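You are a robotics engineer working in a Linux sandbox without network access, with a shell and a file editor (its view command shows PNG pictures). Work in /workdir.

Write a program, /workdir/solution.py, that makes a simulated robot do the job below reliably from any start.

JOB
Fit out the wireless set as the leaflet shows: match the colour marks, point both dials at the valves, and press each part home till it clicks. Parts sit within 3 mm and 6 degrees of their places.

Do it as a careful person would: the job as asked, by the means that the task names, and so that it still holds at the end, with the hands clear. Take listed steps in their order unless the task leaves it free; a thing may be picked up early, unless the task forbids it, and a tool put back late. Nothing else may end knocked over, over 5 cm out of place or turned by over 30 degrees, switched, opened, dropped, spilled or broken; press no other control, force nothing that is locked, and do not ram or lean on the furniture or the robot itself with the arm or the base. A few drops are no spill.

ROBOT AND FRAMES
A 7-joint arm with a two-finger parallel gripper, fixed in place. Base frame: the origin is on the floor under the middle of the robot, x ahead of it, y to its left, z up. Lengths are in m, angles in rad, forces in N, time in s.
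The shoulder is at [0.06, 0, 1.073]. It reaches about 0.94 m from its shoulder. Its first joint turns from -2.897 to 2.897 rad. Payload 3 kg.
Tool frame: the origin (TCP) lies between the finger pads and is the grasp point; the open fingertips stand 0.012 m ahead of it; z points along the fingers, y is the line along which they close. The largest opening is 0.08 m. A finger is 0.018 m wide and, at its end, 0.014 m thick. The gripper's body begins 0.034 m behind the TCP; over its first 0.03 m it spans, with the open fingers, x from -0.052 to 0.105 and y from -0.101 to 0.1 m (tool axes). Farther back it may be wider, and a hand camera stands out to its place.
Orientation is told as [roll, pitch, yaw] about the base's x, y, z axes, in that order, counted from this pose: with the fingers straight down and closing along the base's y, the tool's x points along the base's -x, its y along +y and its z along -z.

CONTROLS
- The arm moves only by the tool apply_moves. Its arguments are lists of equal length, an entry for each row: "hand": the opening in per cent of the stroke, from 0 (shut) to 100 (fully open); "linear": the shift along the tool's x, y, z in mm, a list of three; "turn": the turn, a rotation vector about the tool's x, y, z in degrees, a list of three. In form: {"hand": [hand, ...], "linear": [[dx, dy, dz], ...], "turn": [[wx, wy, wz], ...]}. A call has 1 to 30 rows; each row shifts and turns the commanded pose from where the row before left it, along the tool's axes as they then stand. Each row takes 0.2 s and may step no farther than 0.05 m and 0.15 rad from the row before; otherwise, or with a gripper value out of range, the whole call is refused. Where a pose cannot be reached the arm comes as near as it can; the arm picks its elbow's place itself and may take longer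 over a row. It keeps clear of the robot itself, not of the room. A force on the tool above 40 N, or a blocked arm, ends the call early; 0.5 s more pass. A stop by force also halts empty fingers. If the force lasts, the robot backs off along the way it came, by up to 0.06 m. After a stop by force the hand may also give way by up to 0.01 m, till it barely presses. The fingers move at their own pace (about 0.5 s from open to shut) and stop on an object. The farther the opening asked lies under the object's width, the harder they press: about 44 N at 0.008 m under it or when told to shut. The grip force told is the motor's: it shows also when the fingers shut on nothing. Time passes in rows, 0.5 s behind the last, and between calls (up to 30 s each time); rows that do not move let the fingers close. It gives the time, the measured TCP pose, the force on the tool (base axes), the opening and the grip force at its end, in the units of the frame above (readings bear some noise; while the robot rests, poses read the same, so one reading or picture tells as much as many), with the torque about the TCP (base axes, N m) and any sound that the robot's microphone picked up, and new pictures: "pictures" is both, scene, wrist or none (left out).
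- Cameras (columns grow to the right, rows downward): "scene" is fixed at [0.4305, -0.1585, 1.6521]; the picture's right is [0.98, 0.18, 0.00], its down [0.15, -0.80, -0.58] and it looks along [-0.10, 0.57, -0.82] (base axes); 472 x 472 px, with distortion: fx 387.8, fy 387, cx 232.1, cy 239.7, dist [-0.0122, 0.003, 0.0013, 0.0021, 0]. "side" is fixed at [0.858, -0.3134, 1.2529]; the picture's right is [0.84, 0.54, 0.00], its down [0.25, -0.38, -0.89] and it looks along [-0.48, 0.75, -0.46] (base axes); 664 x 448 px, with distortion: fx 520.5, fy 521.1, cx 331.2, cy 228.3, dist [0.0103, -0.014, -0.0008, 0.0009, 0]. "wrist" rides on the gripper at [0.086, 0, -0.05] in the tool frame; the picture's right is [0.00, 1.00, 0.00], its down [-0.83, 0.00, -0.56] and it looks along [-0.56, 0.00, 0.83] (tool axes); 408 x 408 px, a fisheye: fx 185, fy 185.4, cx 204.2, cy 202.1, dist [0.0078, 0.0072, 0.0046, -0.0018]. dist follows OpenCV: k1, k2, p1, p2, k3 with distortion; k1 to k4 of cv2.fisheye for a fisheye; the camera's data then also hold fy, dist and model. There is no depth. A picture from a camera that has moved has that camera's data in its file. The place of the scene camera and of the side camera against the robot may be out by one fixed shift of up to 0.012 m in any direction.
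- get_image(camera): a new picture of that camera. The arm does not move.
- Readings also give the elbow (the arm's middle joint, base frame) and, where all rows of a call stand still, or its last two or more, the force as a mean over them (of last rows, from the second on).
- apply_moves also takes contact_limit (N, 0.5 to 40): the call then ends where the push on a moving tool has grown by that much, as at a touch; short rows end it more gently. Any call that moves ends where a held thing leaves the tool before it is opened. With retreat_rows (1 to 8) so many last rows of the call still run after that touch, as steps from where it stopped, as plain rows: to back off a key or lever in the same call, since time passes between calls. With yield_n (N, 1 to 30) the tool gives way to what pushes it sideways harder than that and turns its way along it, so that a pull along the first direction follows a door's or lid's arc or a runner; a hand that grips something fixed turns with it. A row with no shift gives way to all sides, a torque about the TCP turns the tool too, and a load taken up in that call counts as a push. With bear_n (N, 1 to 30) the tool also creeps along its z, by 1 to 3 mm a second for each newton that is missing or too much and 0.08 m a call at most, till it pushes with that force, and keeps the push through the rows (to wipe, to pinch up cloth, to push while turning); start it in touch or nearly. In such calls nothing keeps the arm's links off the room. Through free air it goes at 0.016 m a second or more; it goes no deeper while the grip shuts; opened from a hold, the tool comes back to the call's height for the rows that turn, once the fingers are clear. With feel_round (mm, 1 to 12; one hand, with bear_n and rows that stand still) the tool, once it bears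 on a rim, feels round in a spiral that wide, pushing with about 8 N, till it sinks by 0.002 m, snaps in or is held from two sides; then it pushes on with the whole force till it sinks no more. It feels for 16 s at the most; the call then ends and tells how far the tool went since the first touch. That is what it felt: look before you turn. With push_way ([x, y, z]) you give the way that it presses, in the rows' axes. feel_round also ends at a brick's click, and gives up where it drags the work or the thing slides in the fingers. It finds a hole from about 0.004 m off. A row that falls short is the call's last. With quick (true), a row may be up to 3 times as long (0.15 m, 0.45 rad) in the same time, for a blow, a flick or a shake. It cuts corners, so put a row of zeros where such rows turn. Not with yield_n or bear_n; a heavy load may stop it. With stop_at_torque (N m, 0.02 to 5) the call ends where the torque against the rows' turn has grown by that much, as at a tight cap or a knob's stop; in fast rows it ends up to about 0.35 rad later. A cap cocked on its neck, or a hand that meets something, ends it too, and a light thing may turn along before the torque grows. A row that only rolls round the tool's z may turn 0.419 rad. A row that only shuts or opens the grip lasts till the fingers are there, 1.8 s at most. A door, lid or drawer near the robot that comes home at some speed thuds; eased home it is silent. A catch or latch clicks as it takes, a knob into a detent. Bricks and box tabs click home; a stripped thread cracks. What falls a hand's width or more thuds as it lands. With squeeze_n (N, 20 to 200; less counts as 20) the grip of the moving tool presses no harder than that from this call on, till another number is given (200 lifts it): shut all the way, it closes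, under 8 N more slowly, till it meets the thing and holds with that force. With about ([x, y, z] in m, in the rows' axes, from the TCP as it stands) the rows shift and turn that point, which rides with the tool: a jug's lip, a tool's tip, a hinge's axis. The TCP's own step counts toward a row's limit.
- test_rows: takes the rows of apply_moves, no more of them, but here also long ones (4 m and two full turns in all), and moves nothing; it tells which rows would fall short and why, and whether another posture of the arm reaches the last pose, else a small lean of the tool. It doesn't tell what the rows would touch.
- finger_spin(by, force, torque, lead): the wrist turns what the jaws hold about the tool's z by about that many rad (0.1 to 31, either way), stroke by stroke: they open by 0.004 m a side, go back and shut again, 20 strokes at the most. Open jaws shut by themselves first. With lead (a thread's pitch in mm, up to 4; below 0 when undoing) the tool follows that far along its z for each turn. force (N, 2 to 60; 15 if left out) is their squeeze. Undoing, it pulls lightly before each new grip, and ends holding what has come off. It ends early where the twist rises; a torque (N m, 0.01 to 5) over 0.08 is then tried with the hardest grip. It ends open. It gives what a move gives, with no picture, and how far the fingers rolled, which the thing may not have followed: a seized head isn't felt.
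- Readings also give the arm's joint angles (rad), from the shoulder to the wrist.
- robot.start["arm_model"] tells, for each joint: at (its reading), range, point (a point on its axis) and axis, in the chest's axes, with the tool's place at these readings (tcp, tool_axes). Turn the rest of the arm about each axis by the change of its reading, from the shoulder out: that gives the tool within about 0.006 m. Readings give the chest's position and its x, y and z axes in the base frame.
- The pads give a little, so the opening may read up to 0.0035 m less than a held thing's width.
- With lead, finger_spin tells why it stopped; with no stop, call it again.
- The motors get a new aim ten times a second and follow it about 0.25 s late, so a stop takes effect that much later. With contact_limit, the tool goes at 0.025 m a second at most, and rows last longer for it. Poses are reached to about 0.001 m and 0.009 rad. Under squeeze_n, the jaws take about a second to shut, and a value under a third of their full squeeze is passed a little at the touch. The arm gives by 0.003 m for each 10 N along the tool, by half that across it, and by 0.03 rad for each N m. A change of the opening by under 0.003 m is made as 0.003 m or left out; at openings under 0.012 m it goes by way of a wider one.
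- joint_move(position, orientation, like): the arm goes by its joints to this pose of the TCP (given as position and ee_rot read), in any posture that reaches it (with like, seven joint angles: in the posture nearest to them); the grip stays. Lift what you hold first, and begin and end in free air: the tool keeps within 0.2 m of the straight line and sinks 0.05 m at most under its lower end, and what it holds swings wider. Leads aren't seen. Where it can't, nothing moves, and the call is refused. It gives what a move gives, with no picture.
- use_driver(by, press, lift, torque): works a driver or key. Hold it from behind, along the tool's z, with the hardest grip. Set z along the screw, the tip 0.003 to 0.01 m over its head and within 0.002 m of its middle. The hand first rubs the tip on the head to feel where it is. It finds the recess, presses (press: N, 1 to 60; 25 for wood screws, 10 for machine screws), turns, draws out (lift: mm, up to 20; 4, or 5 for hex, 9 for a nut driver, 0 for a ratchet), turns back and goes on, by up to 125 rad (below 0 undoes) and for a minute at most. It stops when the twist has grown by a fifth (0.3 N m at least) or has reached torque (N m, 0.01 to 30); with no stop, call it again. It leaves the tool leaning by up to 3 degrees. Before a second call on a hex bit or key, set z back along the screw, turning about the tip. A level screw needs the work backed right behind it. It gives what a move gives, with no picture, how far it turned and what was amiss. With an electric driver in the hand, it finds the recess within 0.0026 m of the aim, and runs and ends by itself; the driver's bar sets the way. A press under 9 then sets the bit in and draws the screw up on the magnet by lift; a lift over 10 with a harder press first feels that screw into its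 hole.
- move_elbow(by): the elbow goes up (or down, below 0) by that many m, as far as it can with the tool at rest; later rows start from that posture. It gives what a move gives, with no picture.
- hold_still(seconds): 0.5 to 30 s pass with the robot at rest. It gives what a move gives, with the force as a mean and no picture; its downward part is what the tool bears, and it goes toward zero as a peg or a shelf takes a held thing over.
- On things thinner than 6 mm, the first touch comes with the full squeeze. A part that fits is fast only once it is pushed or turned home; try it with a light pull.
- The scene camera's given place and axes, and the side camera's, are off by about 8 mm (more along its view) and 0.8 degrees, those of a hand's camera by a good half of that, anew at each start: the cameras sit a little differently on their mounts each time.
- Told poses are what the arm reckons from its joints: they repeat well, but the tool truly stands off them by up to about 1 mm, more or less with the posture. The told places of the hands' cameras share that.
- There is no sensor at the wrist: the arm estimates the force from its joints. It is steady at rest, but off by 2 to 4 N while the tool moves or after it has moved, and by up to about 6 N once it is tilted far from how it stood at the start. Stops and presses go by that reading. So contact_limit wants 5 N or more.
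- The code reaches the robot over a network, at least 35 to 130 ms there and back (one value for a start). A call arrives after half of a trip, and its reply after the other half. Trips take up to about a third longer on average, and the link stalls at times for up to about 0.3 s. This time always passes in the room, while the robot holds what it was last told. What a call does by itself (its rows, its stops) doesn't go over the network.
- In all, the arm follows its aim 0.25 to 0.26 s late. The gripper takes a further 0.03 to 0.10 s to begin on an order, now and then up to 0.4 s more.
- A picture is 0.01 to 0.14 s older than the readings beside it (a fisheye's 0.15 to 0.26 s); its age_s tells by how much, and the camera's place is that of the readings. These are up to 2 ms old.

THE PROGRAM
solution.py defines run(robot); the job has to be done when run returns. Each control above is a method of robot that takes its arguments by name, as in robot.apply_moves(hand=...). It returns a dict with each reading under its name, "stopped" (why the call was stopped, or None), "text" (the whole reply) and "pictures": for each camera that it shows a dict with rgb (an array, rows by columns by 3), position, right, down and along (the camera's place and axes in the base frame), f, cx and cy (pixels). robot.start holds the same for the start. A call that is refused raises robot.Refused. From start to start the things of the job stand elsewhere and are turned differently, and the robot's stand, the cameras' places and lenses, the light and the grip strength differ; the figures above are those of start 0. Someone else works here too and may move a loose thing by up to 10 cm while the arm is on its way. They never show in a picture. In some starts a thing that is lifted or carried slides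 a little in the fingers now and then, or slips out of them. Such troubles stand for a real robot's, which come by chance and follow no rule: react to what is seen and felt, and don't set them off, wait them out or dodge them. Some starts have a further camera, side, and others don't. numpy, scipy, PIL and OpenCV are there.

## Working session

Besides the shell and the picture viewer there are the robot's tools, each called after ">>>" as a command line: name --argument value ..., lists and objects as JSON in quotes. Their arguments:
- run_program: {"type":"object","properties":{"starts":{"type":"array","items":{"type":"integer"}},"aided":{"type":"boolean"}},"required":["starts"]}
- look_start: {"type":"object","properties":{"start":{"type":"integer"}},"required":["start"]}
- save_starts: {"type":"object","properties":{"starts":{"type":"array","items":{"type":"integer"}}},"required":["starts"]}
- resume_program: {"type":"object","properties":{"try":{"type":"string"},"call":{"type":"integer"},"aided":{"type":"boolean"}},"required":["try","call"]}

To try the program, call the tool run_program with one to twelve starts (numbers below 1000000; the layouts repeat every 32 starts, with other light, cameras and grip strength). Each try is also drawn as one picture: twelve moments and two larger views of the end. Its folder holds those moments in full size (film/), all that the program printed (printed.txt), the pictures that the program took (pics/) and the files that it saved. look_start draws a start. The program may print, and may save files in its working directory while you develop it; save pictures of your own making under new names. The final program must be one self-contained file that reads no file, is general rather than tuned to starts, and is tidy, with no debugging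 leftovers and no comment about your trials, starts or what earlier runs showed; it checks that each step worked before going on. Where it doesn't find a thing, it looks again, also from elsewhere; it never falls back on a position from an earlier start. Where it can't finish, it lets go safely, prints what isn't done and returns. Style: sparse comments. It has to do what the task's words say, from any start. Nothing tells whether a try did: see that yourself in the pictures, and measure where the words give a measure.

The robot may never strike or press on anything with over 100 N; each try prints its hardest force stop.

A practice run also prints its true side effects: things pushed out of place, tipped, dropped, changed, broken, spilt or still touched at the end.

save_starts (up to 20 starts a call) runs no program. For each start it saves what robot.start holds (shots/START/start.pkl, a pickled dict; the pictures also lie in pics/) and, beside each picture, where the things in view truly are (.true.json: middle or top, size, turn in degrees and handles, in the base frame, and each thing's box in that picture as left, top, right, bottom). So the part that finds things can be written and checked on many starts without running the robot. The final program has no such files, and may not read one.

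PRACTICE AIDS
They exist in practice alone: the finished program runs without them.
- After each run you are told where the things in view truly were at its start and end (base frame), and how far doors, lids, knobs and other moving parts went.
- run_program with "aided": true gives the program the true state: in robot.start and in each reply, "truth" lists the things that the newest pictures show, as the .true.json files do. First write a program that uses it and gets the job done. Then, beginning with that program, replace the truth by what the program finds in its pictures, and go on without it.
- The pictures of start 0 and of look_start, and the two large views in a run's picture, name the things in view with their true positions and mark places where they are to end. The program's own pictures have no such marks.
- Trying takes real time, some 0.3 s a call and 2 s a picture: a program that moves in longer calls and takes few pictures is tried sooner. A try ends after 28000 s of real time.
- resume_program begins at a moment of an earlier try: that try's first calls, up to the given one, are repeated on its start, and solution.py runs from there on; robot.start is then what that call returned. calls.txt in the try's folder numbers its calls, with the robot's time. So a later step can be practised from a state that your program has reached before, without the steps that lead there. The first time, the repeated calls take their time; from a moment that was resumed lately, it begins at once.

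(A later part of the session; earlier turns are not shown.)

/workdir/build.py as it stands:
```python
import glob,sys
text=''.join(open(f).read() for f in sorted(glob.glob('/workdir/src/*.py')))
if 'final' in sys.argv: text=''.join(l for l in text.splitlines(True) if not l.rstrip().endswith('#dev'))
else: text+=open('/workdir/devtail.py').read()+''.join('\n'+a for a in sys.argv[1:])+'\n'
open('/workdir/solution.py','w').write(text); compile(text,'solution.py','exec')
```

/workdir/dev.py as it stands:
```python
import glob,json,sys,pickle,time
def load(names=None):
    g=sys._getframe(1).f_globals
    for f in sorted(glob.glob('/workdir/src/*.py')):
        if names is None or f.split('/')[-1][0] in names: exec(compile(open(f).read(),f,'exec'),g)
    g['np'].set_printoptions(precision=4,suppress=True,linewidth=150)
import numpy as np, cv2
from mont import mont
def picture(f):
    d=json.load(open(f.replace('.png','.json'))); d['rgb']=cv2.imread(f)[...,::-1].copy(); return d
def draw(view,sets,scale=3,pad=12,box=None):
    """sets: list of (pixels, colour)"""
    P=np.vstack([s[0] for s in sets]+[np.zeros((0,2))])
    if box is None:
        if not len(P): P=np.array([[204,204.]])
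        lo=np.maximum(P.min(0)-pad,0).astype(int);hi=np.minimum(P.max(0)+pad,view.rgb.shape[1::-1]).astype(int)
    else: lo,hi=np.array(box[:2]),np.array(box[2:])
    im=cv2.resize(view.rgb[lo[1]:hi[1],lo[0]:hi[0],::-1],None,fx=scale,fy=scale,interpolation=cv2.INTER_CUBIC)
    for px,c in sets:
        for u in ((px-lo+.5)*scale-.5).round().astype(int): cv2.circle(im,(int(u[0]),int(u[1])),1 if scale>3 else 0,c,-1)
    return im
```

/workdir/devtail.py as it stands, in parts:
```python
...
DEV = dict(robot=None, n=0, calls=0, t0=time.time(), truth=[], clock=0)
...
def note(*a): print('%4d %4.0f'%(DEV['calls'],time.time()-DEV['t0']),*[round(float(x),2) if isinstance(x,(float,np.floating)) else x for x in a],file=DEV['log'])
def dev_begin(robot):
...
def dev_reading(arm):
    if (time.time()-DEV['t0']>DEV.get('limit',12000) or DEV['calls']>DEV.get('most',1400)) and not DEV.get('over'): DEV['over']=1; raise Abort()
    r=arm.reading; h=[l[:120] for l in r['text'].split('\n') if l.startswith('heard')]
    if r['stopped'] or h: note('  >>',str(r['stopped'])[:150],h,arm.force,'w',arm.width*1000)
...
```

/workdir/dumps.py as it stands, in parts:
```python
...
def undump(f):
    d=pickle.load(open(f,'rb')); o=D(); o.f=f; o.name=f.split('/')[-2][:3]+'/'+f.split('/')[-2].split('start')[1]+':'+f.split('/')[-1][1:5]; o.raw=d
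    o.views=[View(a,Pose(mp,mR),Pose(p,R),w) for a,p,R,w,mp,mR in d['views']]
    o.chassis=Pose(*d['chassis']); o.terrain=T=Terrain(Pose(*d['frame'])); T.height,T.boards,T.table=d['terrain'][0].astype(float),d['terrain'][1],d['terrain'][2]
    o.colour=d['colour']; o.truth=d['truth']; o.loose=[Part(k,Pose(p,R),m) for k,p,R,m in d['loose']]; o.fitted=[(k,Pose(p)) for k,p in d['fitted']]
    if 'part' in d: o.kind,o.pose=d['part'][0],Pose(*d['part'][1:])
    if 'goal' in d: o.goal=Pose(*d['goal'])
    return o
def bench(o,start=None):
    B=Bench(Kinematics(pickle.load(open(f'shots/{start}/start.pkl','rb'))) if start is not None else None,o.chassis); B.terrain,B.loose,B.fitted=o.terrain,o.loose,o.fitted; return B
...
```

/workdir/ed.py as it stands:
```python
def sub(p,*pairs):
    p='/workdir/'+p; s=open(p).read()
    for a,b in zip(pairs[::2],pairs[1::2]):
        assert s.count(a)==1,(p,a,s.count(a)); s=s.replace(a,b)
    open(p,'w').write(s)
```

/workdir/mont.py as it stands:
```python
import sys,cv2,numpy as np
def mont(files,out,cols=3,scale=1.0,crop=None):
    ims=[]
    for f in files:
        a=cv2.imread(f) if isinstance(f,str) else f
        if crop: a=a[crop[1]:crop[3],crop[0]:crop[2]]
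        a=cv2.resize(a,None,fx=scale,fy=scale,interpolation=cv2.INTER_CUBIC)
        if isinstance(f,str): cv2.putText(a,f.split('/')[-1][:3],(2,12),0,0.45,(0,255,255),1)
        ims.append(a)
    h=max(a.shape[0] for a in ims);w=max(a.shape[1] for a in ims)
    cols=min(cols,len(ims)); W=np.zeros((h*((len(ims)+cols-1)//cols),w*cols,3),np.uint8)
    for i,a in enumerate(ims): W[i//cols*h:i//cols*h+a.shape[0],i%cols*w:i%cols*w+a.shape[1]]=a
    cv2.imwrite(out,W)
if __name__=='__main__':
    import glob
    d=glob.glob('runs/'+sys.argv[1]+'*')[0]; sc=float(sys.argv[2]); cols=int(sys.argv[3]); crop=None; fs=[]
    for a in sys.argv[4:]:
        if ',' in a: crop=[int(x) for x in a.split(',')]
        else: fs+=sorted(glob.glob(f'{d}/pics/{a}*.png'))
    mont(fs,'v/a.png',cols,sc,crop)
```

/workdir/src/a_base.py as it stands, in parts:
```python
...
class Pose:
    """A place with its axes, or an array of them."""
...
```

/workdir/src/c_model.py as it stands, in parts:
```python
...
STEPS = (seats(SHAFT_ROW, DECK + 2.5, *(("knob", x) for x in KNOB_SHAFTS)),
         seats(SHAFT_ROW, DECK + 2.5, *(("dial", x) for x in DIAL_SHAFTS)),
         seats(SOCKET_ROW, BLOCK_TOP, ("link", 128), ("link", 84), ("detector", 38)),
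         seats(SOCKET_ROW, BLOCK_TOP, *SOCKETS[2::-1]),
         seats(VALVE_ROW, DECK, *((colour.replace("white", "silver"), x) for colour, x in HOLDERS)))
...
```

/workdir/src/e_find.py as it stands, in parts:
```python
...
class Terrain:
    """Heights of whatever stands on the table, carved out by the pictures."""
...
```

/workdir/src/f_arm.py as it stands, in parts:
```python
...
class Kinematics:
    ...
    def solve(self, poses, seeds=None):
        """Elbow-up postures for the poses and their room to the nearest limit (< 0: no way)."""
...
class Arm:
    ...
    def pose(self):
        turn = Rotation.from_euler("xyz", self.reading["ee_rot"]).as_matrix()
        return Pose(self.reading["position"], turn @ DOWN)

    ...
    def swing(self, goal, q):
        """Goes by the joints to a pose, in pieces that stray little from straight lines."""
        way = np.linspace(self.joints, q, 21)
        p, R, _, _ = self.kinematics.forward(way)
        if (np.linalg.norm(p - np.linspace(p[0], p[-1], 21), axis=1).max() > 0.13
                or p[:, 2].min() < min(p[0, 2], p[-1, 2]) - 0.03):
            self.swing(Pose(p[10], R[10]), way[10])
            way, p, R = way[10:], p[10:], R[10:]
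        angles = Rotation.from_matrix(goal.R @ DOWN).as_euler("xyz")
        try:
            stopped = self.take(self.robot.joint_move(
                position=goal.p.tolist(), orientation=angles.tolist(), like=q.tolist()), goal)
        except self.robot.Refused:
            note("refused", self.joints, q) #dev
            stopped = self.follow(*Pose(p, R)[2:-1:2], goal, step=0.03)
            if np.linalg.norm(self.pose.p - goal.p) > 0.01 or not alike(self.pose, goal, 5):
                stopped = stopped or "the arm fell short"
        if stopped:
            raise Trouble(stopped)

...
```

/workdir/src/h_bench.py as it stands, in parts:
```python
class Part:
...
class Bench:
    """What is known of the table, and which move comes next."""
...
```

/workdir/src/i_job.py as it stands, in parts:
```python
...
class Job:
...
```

```bash
cd /workdir && cat dumps.py; cat src/a_base.py; for s in 8 19 28; do echo == $s; grep -B6 -A3 "TROUBLE\|force on the tool exceeded\|NOSOCKET\|40 N" runs/022_start$s/log.txt | cut -c1-200 | head -90; done
```

```text
from dev import *
load('abcdefgh')
np.set_printoptions(precision=1,suppress=True,linewidth=170)
NAMES={'silver valve':'silver','blue valve':'blue','orange valve':'orange','red coil':'red','yellow coil':'yellow','green coil':'green','crystal detector':'detector','white link plug':'link','tuning dial':'dial','small cream knob':'knob'}
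MIDS=dict(link=6,detector=9,red=21,yellow=23,green=25,knob=10,dial=12,silver=43.5,blue=43.5,orange=43.5)
class D: pass
def undump(f):
    d=pickle.load(open(f,'rb')); o=D(); o.f=f; o.name=f.split('/')[-2][:3]+'/'+f.split('/')[-2].split('start')[1]+':'+f.split('/')[-1][1:5]; o.raw=d
    o.views=[View(a,Pose(mp,mR),Pose(p,R),w) for a,p,R,w,mp,mR in d['views']]
    o.chassis=Pose(*d['chassis']); o.terrain=T=Terrain(Pose(*d['frame'])); T.height,T.boards,T.table=d['terrain'][0].astype(float),d['terrain'][1],d['terrain'][2]
    o.colour=d['colour']; o.truth=d['truth']; o.loose=[Part(k,Pose(p,R),m) for k,p,R,m in d['loose']]; o.fitted=[(k,Pose(p)) for k,p in d['fitted']]
    if 'part' in d: o.kind,o.pose=d['part'][0],Pose(*d['part'][1:])
    if 'goal' in d: o.goal=Pose(*d['goal'])
    return o
def bench(o,start=None):
    B=Bench(Kinematics(pickle.load(open(f'shots/{start}/start.pkl','rb'))) if start is not None else None,o.chassis); B.terrain,B.loose,B.fitted=o.terrain,o.loose,o.fitted; return B
def err(o,kind,pose):
    c=pose(EZ*MIDS[kind]*MM); ts=[t for t in o.truth if NAMES.get(t['name'])==kind]
    if not ts: return np.full(3,np.nan)
    t=min(ts,key=lambda t:np.linalg.norm(c-t['centre'])); return (c-t['centre'])/MM
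def crop(view,shape,poses,tag,r=70,sc=2.4):
    P=[view.project(p(Edges(view,shape,p).points)) for p in poses]; c=view.project(poses[0](shape.skin(7)[0].mean(0)))
    lo=np.clip(c-r,0,408-2*r).astype(int); im=cv2.resize(view.rgb[lo[1]:lo[1]+2*r,lo[0]:lo[0]+2*r,::-1],None,fx=sc,fy=sc,interpolation=cv2.INTER_CUBIC)
    for px,col in zip(P,((255,0,255),(0,255,0))):
        for u in ((px-lo+.5)*sc-.5).round().astype(int): cv2.circle(im,(int(u[0]),int(u[1])),0,col,-1)
    cv2.putText(im,tag,(2,12),0,.45,(0,255,255)); return im
"""Fits out the wireless set: knobs, dials, links and detector, coils, valves."""
import os
import re
from collections import Counter, namedtuple
from functools import lru_cache
from itertools import product

os.environ.setdefault("OPENBLAS_NUM_THREADS", "1")

import cv2
import numpy as np
from scipy import ndimage
from scipy.optimize import least_squares
from scipy.spatial.transform import Rotation

cv2.setNumThreads(1)

MM = 0.001
DEG = np.pi / 180
EX, EY, EZ = np.eye(3)
DOWN = np.diag([-1.0, 1.0, -1.0])
SIGHTS = np.array([[np.sqrt(1 - z * z) * np.cos(2.4 * i), np.sqrt(1 - z * z) * np.sin(2.4 * i), z]
                   for i, z in enumerate(np.linspace(-1, 1, 120))])


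# ---------------------------------------------------------------- geometry

def unit(v):
    v = np.asarray(v, float)
    return v / (np.linalg.norm(v, axis=-1, keepdims=True) + 1e-12)


def rot(vector):
    return Rotation.from_rotvec(np.array(vector)).as_matrix()


def rotvec(matrix):
    return Rotation.from_matrix(np.array(matrix)).as_rotvec()


def angle(a, b):
    return np.arccos(np.clip(unit(a) @ unit(b), -1, 1))


def turn_onto(a, b):
    return rot(unit(np.cross(a, b)) * angle(a, b))


def lean(yaw, tilt=0, roll=0):
    """Tool axes; the hand leans towards yaw (away, for a negative tilt), its camera lies opposite."""
    angles = np.stack(np.broadcast_arrays(roll, tilt, yaw), -1)
    return Rotation.from_euler("xyz", angles, degrees=True).as_matrix() @ DOWN


def combinations(*values):
    """Every combination of the values, as one array for each of them."""
    return np.array(list(product(*values)), float).T


class Pose:
    """A place with its axes, or an array of them."""

    def __init__(self, p=(0, 0, 0), R=np.eye(3)):
        p, R = np.array(p, float), np.array(R, float)
        size = np.broadcast_shapes(p.shape[:-1], R.shape[:-2])
        self.p, self.R = np.broadcast_to(p, (*size, 3)), np.broadcast_to(R, (*size, 3, 3))

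    def __call__(self, points):
        origin = self.p if self.p.ndim == 1 else self.p[..., None, :]
        return np.asarray(points) @ self.R.swapaxes(-1, -2) + origin

    def __matmul__(self, other):
        return Pose(self.p + (self.R @ other.p[..., None])[..., 0], self.R @ other.R)

    def __getitem__(self, index):
        return Pose(self.p[index], self.R[index])

    def inv(self):
        return Pose(-self.R.T @ self.p, self.R.T)

    def shifted(self, by):
        return Pose(self.p + by, self.R)

    def turned(self, by, about=None):
        about = self.p if about is None else about
        return Pose(about + by @ (self.p - about), by @ self.R)

    def towards(self, other, share):
        turn = rot(share * rotvec(other.R @ self.R.T))
        return Pose(self.p + share * (other.p - self.p), turn @ self.R)


def alike(a, b, degrees):
    """Whether the axes of two poses, or arrays of them, differ by less than so many degrees."""
    return (a.R * b.R).sum((-1, -2)) > 1 + 2 * np.cos(degrees * DEG)


def stack(poses):
    return Pose([pose.p for pose in poses], [pose.R for pose in poses])


def spins(count):
    return Pose(R=rot(np.arange(count)[:, None] * EZ * 2 * np.pi / count))
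== 8
 436 1912 press 4.21 [-1.6  0.4 18.1] [ 2.3 -1.5 11.7]
 439 1923 PLAN stage orange [-413. -143.   22.] -> [-264. -363.] c6.0 (az73 ln0 cam-0) (az105 ln21 cam-21)
 447 1943 inspect orange 0.58 0.83 moved [ 0.2  0.3 -0.1] 0.49 ERR [0.1 0.6 2. ] tilt 105/106
 447 1949 PLAN stage orange [-413. -143.   22.] -> [-279. -359.] c5.8 (az-14 ln10 cam-10) (az45 ln31 cam-31)
 451 1962 recheck orange 0.85 0.85 moved [-0.1  0.1 -0.1] 0.76 ERR [-0.1  0.7  1.9] tilt 105/106
 456 1971 gripped 37.7 39.41 [ 0.  -0.6 -0. ] [ 0.2 -0.7 -0.6]
 461 1989   >> stopped in row 2: the force on the tool passed its limit at 40 N (the readings are from after the stop); the commanded pose is now the measured one [] [-1.   1.8 -0.6] w 37.7
 461 1989 put [-0.1  0.1  1.9] [-1.   1.8 -0.6]
 463 1992 PLAN fit orange [-279. -359.   19.] -> [62. 71.] c0.7 (az-135 ln54 cam+54) (az-15 ln30 cam-30)
 469 2006 recheck orange 0.73 0.73 moved [ 0.2 -0.3  0. ] 0.26 ERR [-1.2  0.6  0. ] tilt 84/84
--
 541 2228 press 9.51 [-3.5 -0.4 12.1] [ 0.3 -0.8  5.6]
 541 2228 try 6.01 [-3.5 -0.4 12.1]
 542 2231 press 8.41 [-4.6 -0.7 17. ] [ 1.1 -0.5  9.5]
 543 2233   >> None ['heard: snap'] [-0.8  0.6 16.8] w 38.4
 543 2233 press 4.61 [-0.8  0.6 16.8] [ 2.2 -0.1 10.7]
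 546 2240 PLAN none silver -124.0
 546 2240 TROUBLE no way to get at one
 581 2298 relocate 0.81 [-0.3 -0.3  0. ] [0. 0. 0.]
 581 2311 survey 10 sil(-290,-85)53
 581 2311 PLAN fit silver [-290.  -85.   65.] -> [-124.   71.] c0.0 (az163 ln10 cam+10) (az-135 ln10 cam+10)
== 19
 146  863 recheck dial 0.97 0.97 moved [-0.4 -0.2 -0. ] 0.04 ERR [-0.2 -1.4 -0.6] tilt 0/0
 149  873 gripped 30.9 32.0 [-0.2 -0.3  0. ] [0.4 1.8 0.9]
 154  898 align dial 0.62 d [0.3 0.2 0.6] [-0.2 -0.1 -0. ] set 0.86 [ 0.3  0.5 -0.4] model ERR [-0.9  0.7  5.2] tilt 0/0 fit ERR [-0.9  1.2  4.7] tilt 0/0
 158  917 try 8.51 [-5.6  0.6 13.6]
 159  960   >> stopped in row 1: it sank and bears again, or is held from two sides; the commanded pose is now the measured one [] [1.6 2.8 1.5] w 30.7
 159  960 felt [-1.8  0.1  5.9] [1.6 2.8 1.5]
 160  964 NOSOCKET
 164  993   >> stopped in row 2: the force on the tool changed by as much as was asked; the commanded pose now lies on the row's line, as far along as the tool got [] [0.4 1.7 1.5] w 30.7
 164  993 put [ 0.2 -0.5  4.8] [0.4 1.7 1.5]
 174 1018 inspect dial 0.94 0.99 moved [ 0.8 -2.2 -0.3] 0.97 ERR [ 0.2  0.1 -0.7] tilt 0/0
 174 1019 PLAN fit dial [ 282. -273.   12.] -> [118. -67.] c0.2 (az39 ln0 cam-0) (az-39 ln0 cam-0)
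 178 1037 recheck dial 0.98 0.98 moved [-0.6 -0.2 -0. ] 0.09 ERR [-0.4 -0.1 -0.7] tilt 0/0
 181 1045 gripped 30.7 32.0 [0.1 0.  0.1] [0.5 0.5 1.9]
 184 1056   >> the held thing left the tool; the commanded pose is now the measured one ['heard: thud'] [-0.9 -1.  -0.8] w 0.0
 184 1056 TROUBLE the held thing left the tool; the commanded pose is now the measured one
 219 1148 relocate 0.82 [-0.  -0.2  0. ] [ 0. -0.  0.]
 219 1180 survey 10 gre(75,-211)74 yel(301,76)78 red(390,-268)79 dia(256,-249)81 blu(-191,-32)62 ora(-381,-8)59 sil(-222,-137)74 sil(-270,-236)72 sil(-315,-2)58 lin(61,-349)84 lin(338,6)75 det(389,-16
 219 1187 PLAN stage dial [ 256. -249.   11.] -> [ -31. -191.] c37.8 (az-64 ln30 cam-30) (az-135 ln60 cam+60)
--
 229 1270 recheck dial 0.91 0.91 moved [-0.1  1.2  0.2] 0.03 ERR [ 0.3  1.  -0.1] tilt 180/180
 234 1281 gripped 53.3 53.09 [-0.1 -0.1 -0.2] [0.3 1.2 0.6]
 239 1308   >> stopped in row 2: the force on the tool changed by as much as was asked; the commanded pose now lies on the row's line, as far along as the tool got [] [ 1.4 -0.8  1.2] w 52.8
 239 1308 put [0.7 0.1 0.9] [ 1.4 -0.8  1.2]
 241 1319 PLAN stage dial [ -31. -191.   27.] -> [ -33. -193.] c16.0 (az45 ln10 cam-10) (az-135 ln50 cam+50)
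 249 1352 inspect dial 0.24 0.03 moved [0.7 0.1 0. ] 0.07 
 249 1352 TROUBLE lost sight of a dial
 283 1430 relocate 0.82 [-0.1 -0.3 -0. ] [-0. -0. -0.]
 283 1462 survey 10 gre(75,-211)72 yel(301,76)77 red(389,-268)80 dia(9,-155)82 blu(-191,-32)62 ora(-381,-8)57 sil(-223,-137)73 sil(-270,-236)72 sil(-315,-2)57 lin(61,-349)83 lin(338,6)72 det(389,-163)
 283 1468 PLAN stage dial [   9. -155.   12.] -> [ -24. -184.] c40.3 (az-50 ln30 cam-30) (az-135 ln60 cam+60)
--
 383 1809 PLAN stage dial [ -29. -130.   13.] -> [ -26. -186.] c41.0 (az-85 ln30 cam-30) (az-135 ln60 cam+60)
 387 1829 recheck dial 0.81 0.81 moved [0.1 0.7 0.1] 0.17 ERR [0.5 0.2 0.3] tilt 180/180
 390 1838 gripped 52.8 53.07 [-0.1 -0.1 -0.3] [-0.4 -1.5  2. ]
 396 1866 put [-0.4 -0.5 -0.2] [2.8 0.  2.2]
 398 1878 PLAN stage dial [ -26. -186.   27.] -> [ -33. -193.] c16.1 (az45 ln10 cam-10) (az-135 ln50 cam+50)
 406 1912 inspect dial 0.4 0.12 moved [-1.1 -1.5  0. ] 0.27 ERR [-39.2  -4.6  14. ] tilt 90/180
 406 1912 TROUBLE lost sight of a dial
 440 1975 relocate 0.83 [ 0.2 -0.2  0. ] [ 0. -0.  0.]
 440 2020 survey 10 gre(75,-211)74 yel(301,76)81 red(389,-268)80 dia(-1,-157)84 blu(-191,-32)63 ora(-381,-8)60 sil(-222,-137)75 sil(-270,-236)72 sil(-315,-2)55 lin(61,-349)85 lin(338,6)76 det(389,-163
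 440 2034 PLAN stage dial [  -1. -157.   12.] -> [ -31. -191.] c40.3 (az-76 ln30 cam-30) (az-135 ln60 cam+60)
 446 2085 inspect dial 0.91 1.0 moved [-0.5 -0.2  0.5] 156.64 ERR [-0.1 -0.2 -0. ] tilt 179/180
 446 2091 PLAN stage dial [  -2. -157.   13.] -> [ -41. -191.] c39.3 (az-69 ln30 cam-30) (az-45 ln60 cam+60)
 451 2109 recheck dial 0.75 0.75 moved [0.1 0.7 0.2] 0.11 ERR [-0.   0.5  0.1] tilt 180/180
 456 2116 gripped 53.0 53.08 [-0.4  0.3  0.4] [1.3 0.  0.6]
 460 2130   >> the held thing left the tool; the commanded pose is now the measured one ['heard: thud'] [ 0.7 -1.3  0.7] w 0.0
 460 2130 TROUBLE the held thing left the tool; the commanded pose is now the measured one
 495 2188 relocate 0.82 [ 0.  -0.2 -0. ] [ 0. -0.  0.]
 495 2254 survey 10 gre(75,-210)74 yel(301,76)78 red(389,-268)79 dia(-3,-188)84 blu(-191,-32)63 ora(-381,-8)59 sil(-270,-236)74 sil(-223,-137)73 sil(-315,-2)57 lin(61,-349)85 lin(338,6)75 det(390,-163
 495 2259 PLAN stage dial [  -3. -188.   19.] -> [ -46. -192.] c27.2 (az-180 ln30 cam+30) (az-15 ln30 cam-30)
--
 584 2550 align detector 0.69 d [1.1 0.2 1.6] [-0.2 -0.1  0.1] set 0.57 [-0.9  1.2  0.1] model ERR [ 2.  -2.7  3.8] tilt 0/7 fit ERR [ 1.7 -2.7  1.8] tilt 0/7
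 586 2555 try 13.7 [-2.7 -4.4 13.6]
 587 2573   >> stopped in row 1: it sank and bears again, or is held from two sides; the commanded pose is now the measured one [] [ 1.1  0.3 -1.1] w 33.0
 587 2573 felt [-6.7  1.5  3. ] [ 1.1  0.3 -1.1]
 588 2576 press 6.4 [-0.9 -1.2  8.7] [0.2 0.1 4.9]
 589 2580 press 6.3 [-4.3 -3.2 18.5] [0.3 0.1 9.8]
 590 2583 NOSOCKET
 594 2608   >> stopped in row 2: the force on the tool changed by as much as was asked; the commanded pose now lies on the row's line, as far along as the tool got [] [2.5 0.5 0.6] w 33.0
 594 2608 put [0.2 0.6 4. ] [2.5 0.5 0.6]
 604 2626 inspect detector 0.69 0.83 moved [ 1.   1.2 -0.3] 0.42 ERR [-0.7 -1.4 -0.3] tilt 90/89
--
 737 3039 PLAN stage yellow [301.  76.   8.] -> [ 122. -202.] c5.0 (az-152 ln40 cam+40) (az-15 ln40 cam+40)
 738 3044 travel 5 12
 744 3061 recheck yellow 0.79 0.79 moved [-0.4  0.6  0.1] 1.46 ERR [-0.3 -0.6 -0.5] tilt 90/90
 748 3068 gripped 44.5 51.18 [ 0.2 -0.3 -0.2] [ 1.6 -1.6 -0.4]
 751 3078 refused [ 0.4  0.9  0.   1.1 -0.8  0.7 -1.9] [ 0.3  0.2 -0.   2.1  0.8  1.1  0.9]
 752 3089   >> stopped in row 30: the held thing left the tool; the commanded pose is now the measured one ['heard: thud'] [ 2.5 -1.3  0.6] w 0.0
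 752 3089 TROUBLE stopped in row 30: the held thing left the tool; the commanded pose is now the measured one
 785 3129 relocate 0.81 [ 0.5 -0.3 -0. ] [-0. -0. -0.]
 785 3153 survey 10 yel(154,-141)70 red(389,-268)80 blu(-191,-32)62 ora(-381,-8)60 sil(-270,-236)74 sil(-222,-137)71 sil(-315,-2)58
 785 3157 PLAN drag yellow [ 154. -141.    8.] -> [ 100. -167.] c6.5 (az-30 ln20 cam-20) (az-30 ln20 cam-20)
 789 3191 recheck yellow 0.87 0.87 moved [-1.   1.   0.2] 0.43 ERR [-0.5  0.6 -0.4] tilt 90/90
 791 3195   >> stopped in row 1: the force on the tool passed its limit at 40 N (the readings are from after the stop); the commanded pose is now the measured one [] [ 1.1 -2.1  0.8] w 0.0
 792 3197 drag -2.12 [-0.7 -4.2  7.6]
 793 3205 dragged [1.2 0.  0.8] [ 2.3 -3.   6.3]
 802 3222 inspect yellow 0.73 0.8 moved [-1.  -0.2 -0.2] 0.88 ERR [-0.6 -0.2 -0.6] tilt 90/90
== 28
 117  714 press 3.29 [-4.3 -5.4 18.7] [ 0.   0.9 10.3]
 120  726 PLAN fit dial [ -29. -290.   12.] -> [-118.  -67.] c0.3 (az156 ln15 cam+15) (az165 ln15 cam+15)
 125  741 recheck dial 0.93 0.93 moved [ 0.2  0.2 -0. ] 0.07 ERR [-0.2 -0.1 -0. ] tilt 0/0
 128  750 gripped 31.1 32.0 [-0.   0.2 -0. ] [1.1 1.1 1.1]
 130  759   >> None ['heard: thud'] [-0.3  1.5 -1.9] w 16.8
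 131  761   >> the held thing left the tool; the commanded pose is now the measured one [] [-0.2  1.5 -2. ] w 0.0
 131  761 TROUBLE the held thing left the tool; the commanded pose is now the measured one
 166  843 relocate 0.8 [ 0.  -0.1  0. ] [ 0. -0. -0.]
 166  881 survey 10 gre(295,-223)59 yel(314,-306)69 red(213,106)60 dia(-24,-292)95 dia(-149,-156)95 blu(-276,6)76 ora(-353,-77)59 sil(-216,-326)73 sil(-255,-152)59 sil(-287,-79)50 lin(383,-4)76 lin(39
 166  881 PLAN fit dial [ -24. -292.   12.] -> [-118.  -67.] c0.3 (az145 ln15 cam+15) (az165 ln15 cam+15)
--
 372 1700 PLAN fit red [  -5. -242.    8.] -> [-122.    5.] c-0.2 (az-165 ln45 cam+45) (az-0 ln45 cam-45)
 380 1722 inspect red 0.7 0.88 moved [1.  0.1 0.2] 1.23 ERR [-1.3  0.1  0. ] tilt 90/90
 380 1723 PLAN fit red [  -4. -242.    8.] -> [-122.    5.] c-0.2 (az-166 ln45 cam+45) (az-0 ln45 cam-45)
 384 1733 recheck red 0.83 0.83 moved [0.4 0.2 0.1] 1.06 ERR [-1.1  0.1  0.1] tilt 90/90
 387 1741 gripped 41.2 42.0 [ 0.  -0.3  0.1] [ 0.3 -0.6 -0.6]
 389 1749   >> stopped in row 4: the held thing left the tool; the commanded pose is now the measured one ['heard: thud'] [ 0.9  1.3 -3. ] w 0.0
 389 1749 TROUBLE the red slipped out of the hand
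 422 1811 relocate 0.77 [ 0.1 -0.3  0. ] [ 0. -0.  0.]
 422 1848 survey 10 gre(295,-223)58 yel(314,-306)70 red(13,-150)67 blu(-276,6)76 ora(-354,-77)59 sil(-217,-326)77 sil(-255,-152)62 sil(-287,-79)51
 422 1850 PLAN stage red [  13. -150.    8.] -> [ -77. -261.] c3.8 (az135 ln0 cam+0) (az62 ln0 cam+0)
```

```bash
cd /workdir && ls runs/022_start9/*.pkl | tail -4; cat dev.py; cat > t40.py <<'E'
from dumps import *
o=undump('runs/022_start9/d0305_recheck.pkl'); B=bench(o,9); K=B.kinematics
print(K.low,K.high)
np.set_printoptions(precision=2,suppress=True,linewidth=170)
t=o.views[0].tool; print(t.p,t.R[:,2]); print(K.solve(t[None]))
for f in ('d0301_inspect.pkl',):
    for v in undump('runs/022_start9/'+f).views: print(v.tool.p,v.tool.R[:,2],K.solve(v.tool[None]))
E
python3 t40.py; sed -n 1,12p runs/022_start9/calls.txt; ls runs/022_start9/pics | tail -3; cat runs/022_start9/pics/$(ls runs/022_start9/pics | grep json | tail -1) | head -c 900
```

```text
runs/022_start9/d0272_recheck.pkl
runs/022_start9/d0282_align.pkl
runs/022_start9/d0301_inspect.pkl
runs/022_start9/d0305_recheck.pkl
import glob,json,sys,pickle,time
def load(names=None):
    g=sys._getframe(1).f_globals
    for f in sorted(glob.glob('/workdir/src/*.py')):
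        if names is None or f.split('/')[-1][0] in names: exec(compile(open(f).read(),f,'exec'),g)
    g['np'].set_printoptions(precision=4,suppress=True,linewidth=150)
import numpy as np, cv2
from mont import mont
def picture(f):
    d=json.load(open(f.replace('.png','.json'))); d['rgb']=cv2.imread(f)[...,::-1].copy(); return d
def draw(view,sets,scale=3,pad=12,box=None):
    """sets: list of (pixels, colour)"""
    P=np.vstack([s[0] for s in sets]+[np.zeros((0,2))])
    if box is None:
        if not len(P): P=np.array([[204,204.]])
        lo=np.maximum(P.min(0)-pad,0).astype(int);hi=np.minimum(P.max(0)+pad,view.rgb.shape[1::-1]).astype(int)
    else: lo,hi=np.array(box[:2]),np.array(box[2:])
    im=cv2.resize(view.rgb[lo[1]:hi[1],lo[0]:hi[0],::-1],None,fx=scale,fy=scale,interpolation=cv2.INTER_CUBIC)
    for px,c in sets:
        for u in ((px-lo+.5)*scale-.5).round().astype(int): cv2.circle(im,(int(u[0]),int(u[1])),1 if scale>3 else 0,c,-1)
    return im
[-2.9 -1.7 -2.9  0.1 -2.9 -0.6 -3.6] [2.9 1.7 2.9 3.  2.9 3.1 2.1]
[ 0.4  -0.08  0.8 ] [ 0.36 -0.34 -0.87]
(array([[-0.25,  0.17, -0.01,  2.74, -2.33,  0.33, -3.49]]), array([0.16]))
[ 0.45 -0.05  0.85] [-0.3  -0.18 -0.94] (array([[-0.07,  0.14, -0.  ,  2.53, -0.28,  0.79, -0.36]]), array([0.51]))
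[ 0.5  -0.13  0.82] [-0.3  -0.17 -0.94] (array([[-0.22,  0.32, -0.  ,  2.34, -0.35,  0.77, -0.46]]), array([0.69]))
1 6.3 s joint_move
2 7.0 s apply_moves
3 7.0 s get_image
4 9.2 s joint_move
5 10.0 s apply_moves
6 10.0 s get_image
7 13.5 s joint_move
8 14.3 s apply_moves
9 14.3 s get_image
10 20.8 s joint_move
11 21.6 s apply_moves
12 21.6 s get_image
337_wrist.png
341_wrist.json
341_wrist.png
{"position": [0.3281, -0.0144, 0.7952], "right": [0.6901, 0.7236, 0.0007], "down": [0.3161, -0.3023, 0.8993], "along": [0.6509, -0.6204, -0.4374], "f": 185.0, "cx": 204.2, "cy": 202.1, "fy": 185.4, "dist": [0.0078, 0.0072, 0.0046, -0.0018], "model": "fisheye", "age_s": 0.176}
```

```bash
cd /workdir && python3 - <<'E'
from ed import sub
sub('src/f_arm.py','''        except self.robot.Refused:
            note("refused", self.joints, q) #dev''','''        except self.robot.Refused:
            note("refused", self.joints, q, str(sys.exc_info()[1])[:300]) #dev''')
sub('devtail.py','''    r=arm.reading; h=''','''    if DEV.get('joints'): note('   q',arm.joints,arm.pose.p*100)
    r=arm.reading; h=''')
open('devtail.py','a').write('''def dev_restore(robot,start,f):
    dev_begin(robot); first=pickle.load(open('/workdir/shots/%d/start.pkl'%start,'rb'))
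    for k in ('arm_model','chest position','chest axes'): robot.start[k]=first[k]
    job=Job(robot); d=pickle.load(open('/workdir/runs/'+f,'rb')); b=job.bench=Bench(job.kinematics,Pose(*d['chassis'])); T=b.terrain=Terrain(Pose(*d['frame']))
    T.height,T.boards,T.table=d['terrain'][0].astype(float),d['terrain'][1],d['terrain'][2]; job.colour=d['colour']; job.arm.mount=Pose(*d['views'][0][4:6])
    b.loose=[Part(k,Pose(p,R),m) for k,p,R,m in d['loose']]
    b.fitted=[pl for pl in sum(STEPS,[]) if any(k==pl[0] and np.allclose(p,pl[1].p) for k,p in d['fitted'])]
    job.arm.opening=min(0.08,job.arm.width); return job
''')
E
python3 build.py "
def run(robot):
    DEV['joints']=1
    job=dev_restore(robot,9,'022_start9/d0301_inspect.pkl'); note(job.arm.joints)
    for p in job.bench.loose: p.inspected=True
    kind,seat=[pl for pl in job.bench.missing() if pl[0]=='green'][0]
    try: job.advance(kind,seat)
    except Trouble as t: note('T',t)
    try:
        r=robot.move_elbow(by=0.3); note(r['text']); job.arm.take(r,job.arm.aim)
    except Exception as t: note('E',t)
"; grep -n "mount" src/*.py | head
```

```text
src/d_view.py:6:    """A picture with its camera; mount is the correction to the camera's told place."""
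src/d_view.py:8:    def __init__(self, picture, mount=None, tool=None, opening=0.08):
src/d_view.py:12:        self.mount = Pose() if mount is None else mount
src/d_view.py:22:        return self.told @ self.mount
src/d_view.py:142:           with_mount=False, lenient=False):
src/d_view.py:145:    With with_mount, the views' common mount is fitted too."""
src/d_view.py:146:    anchor, mount, share = pose, views[0].mount, 0.0
src/d_view.py:147:    size = 12 if with_mount else 6
src/d_view.py:165:                    mount.p, rotvec(mount.R)][:size]
src/d_view.py:172:        if with_mount:
```

>>> resume_program --try "022_start9" --call 301 --aided true

```text
start 9: the program ran to its end; ended at 430 s after 9 calls; force stops 0; side effects: tsf coil2 is still touched; picture: runs/023_start9/film.png
truly, at the start (base frame, m): silver valve middle [0.552, 0.453, 0.791], turned -90.0 degrees; blue valve middle [0.822, 0.432, 0.758], turned 24.0 degrees; silver valve middle [0.624, 0.42, 0.791], turned -90.0 degrees; orange valve middle [0.699, 0.492, 0.758], turned -34.0 degrees; silver valve middle [0.552, 0.387, 0.791], turned -90.0 degrees; red coil middle [0.451, -0.203, 0.748], turned 15.0 degrees; yellow coil middle [0.796, -0.103, 0.748], turned -86.0 degrees; green coil middle [0.408, -0.091, 0.748], turned -43.0 degrees; crystal detector middle [0.501, -0.124, 0.748], turned -10.0 degrees; white link plug middle [0.643, -0.266, 0.748], turned -100.0 degrees; white link plug middle [0.709, -0.163, 0.748], turned 93.0 degrees; tuning dial middle [0.408, 0.289, 0.752], turned 94.0 degrees; tuning dial middle [0.522, 0.273, 0.752], turned 12.0 degrees; small cream knob middle [0.46, 0.148, 0.75], turned 161.0 degrees; small cream knob middle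 [0.434, -0.269, 0.75], turned 78.0 degrees; small cream knob middle [0.528, 0.159, 0.75], turned -142.0 degrees
truly, at the end (base frame, m): silver valve middle [0.552, 0.453, 0.791], turned -90.0 degrees; blue valve middle [0.822, 0.432, 0.758], turned 24.0 degrees; silver valve middle [0.624, 0.42, 0.791], turned -90.0 degrees; orange valve middle [0.699, 0.492, 0.758], turned -34.0 degrees; silver valve middle [0.552, 0.387, 0.791], turned -90.0 degrees; red coil middle [0.451, -0.203, 0.748], turned 15.0 degrees; yellow coil middle [0.796, -0.103, 0.748], turned -86.0 degrees; green coil middle [0.408, -0.091, 0.778], turned 19.0 degrees; crystal detector middle [0.714, 0.092, 0.803], turned -90.0 degrees; white link plug middle [0.714, 0.046, 0.8], turned -89.0 degrees; white link plug middle [0.714, 0.002, 0.8], turned -90.0 degrees; tuning dial middle [0.642, 0.012, 0.794], turned -90.0 degrees; tuning dial middle [0.642, 0.248, 0.794], turned -90.0 degrees; small cream knob middle [0.642, 0.08, 0.793], turned 90.0 degrees; small cream knob middle [0.642, 0.13, 0.793], turned 108.0 degrees; small cream knob middle [0.642, 0.18, 0.793], turned -178.0 degrees
```

```bash
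cd /workdir; cat runs/023_start9/log.txt | cut -c1-300
```

```text
   0    0 [-0.2  0.3 -0.   2.3 -0.3  0.8 -0.5]
   0    1 PLAN fit green [ 213. -310.    8.] -> [-14.   5.] c0.6 (az-133 ln30 cam-30) (az180 ln60 cam+60)
   1    2    q [-0.2  0.3 -0.   2.3 -0.3  0.8 -0.5] [ 49.9 -12.8  82.2]
   2    7    q [-0.2  0.1 -0.1  2.8 -2.3  0.3 -3.6] [39.7 -8.  81.5]
   3    8    q [-0.2  0.2 -0.   2.7 -2.3  0.3 -3.5] [39.7 -8.  79.6]
   4   10 recheck green 0.94 0.94 moved [ 0.9 -1.   0.4] 0.59 ERR [0.  0.  0.3] tilt 90/90
   5   12    q [-0.2  0.2 -0.   2.7 -2.4  0.4 -3.4] [39.8 -8.1 77.9]
   6   14    q [-0.3  0.3  0.   2.7 -2.4  0.4 -3.4] [39.8 -8.1 75.7]
   7   16    q [-0.3  0.3  0.   2.7 -2.4  0.4 -3.4] [39.8 -8.1 75.7]
   7   16 gripped 49.1 50.0 [-0.   0.3 -0.1] [ 1.8 -0.3  1.6]
   8   18    q [-0.3  0.2  0.   2.7 -2.3  0.3 -3.5] [39.7 -8.1 78.7]
   8   18 travel 0 3
   8   18 T no clear way
   8   20 clock: 429.6
position: [0.3975, -0.0808, 0.7869]
ee_rot: [-0.002, -0.517, -0.77]
ft_force: [1.5, -0.1, -0.2]
torque: [0.07, 0.37, -0.15]
width: 0.0491
gripper_force: 37.7
joint angles: [-0.262, 0.206, 0.0, 2.721, -2.342, 0.342, -3.461]
elbow: [0.1998, -0.0381, 1.3661]
out of reach, approached as far as the arm can: row 1
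chest position: [0.0, -0.0, 1.073]
chest axes: [[1.0, 0.0, 0.0], [0.0, 1.0, 0.0], [0.0, 0.0, 1.0]]
   8   20    q [-0.3  0.2  0.   2.7 -2.3  0.3 -3.5] [39.8 -8.1 78.7]
```

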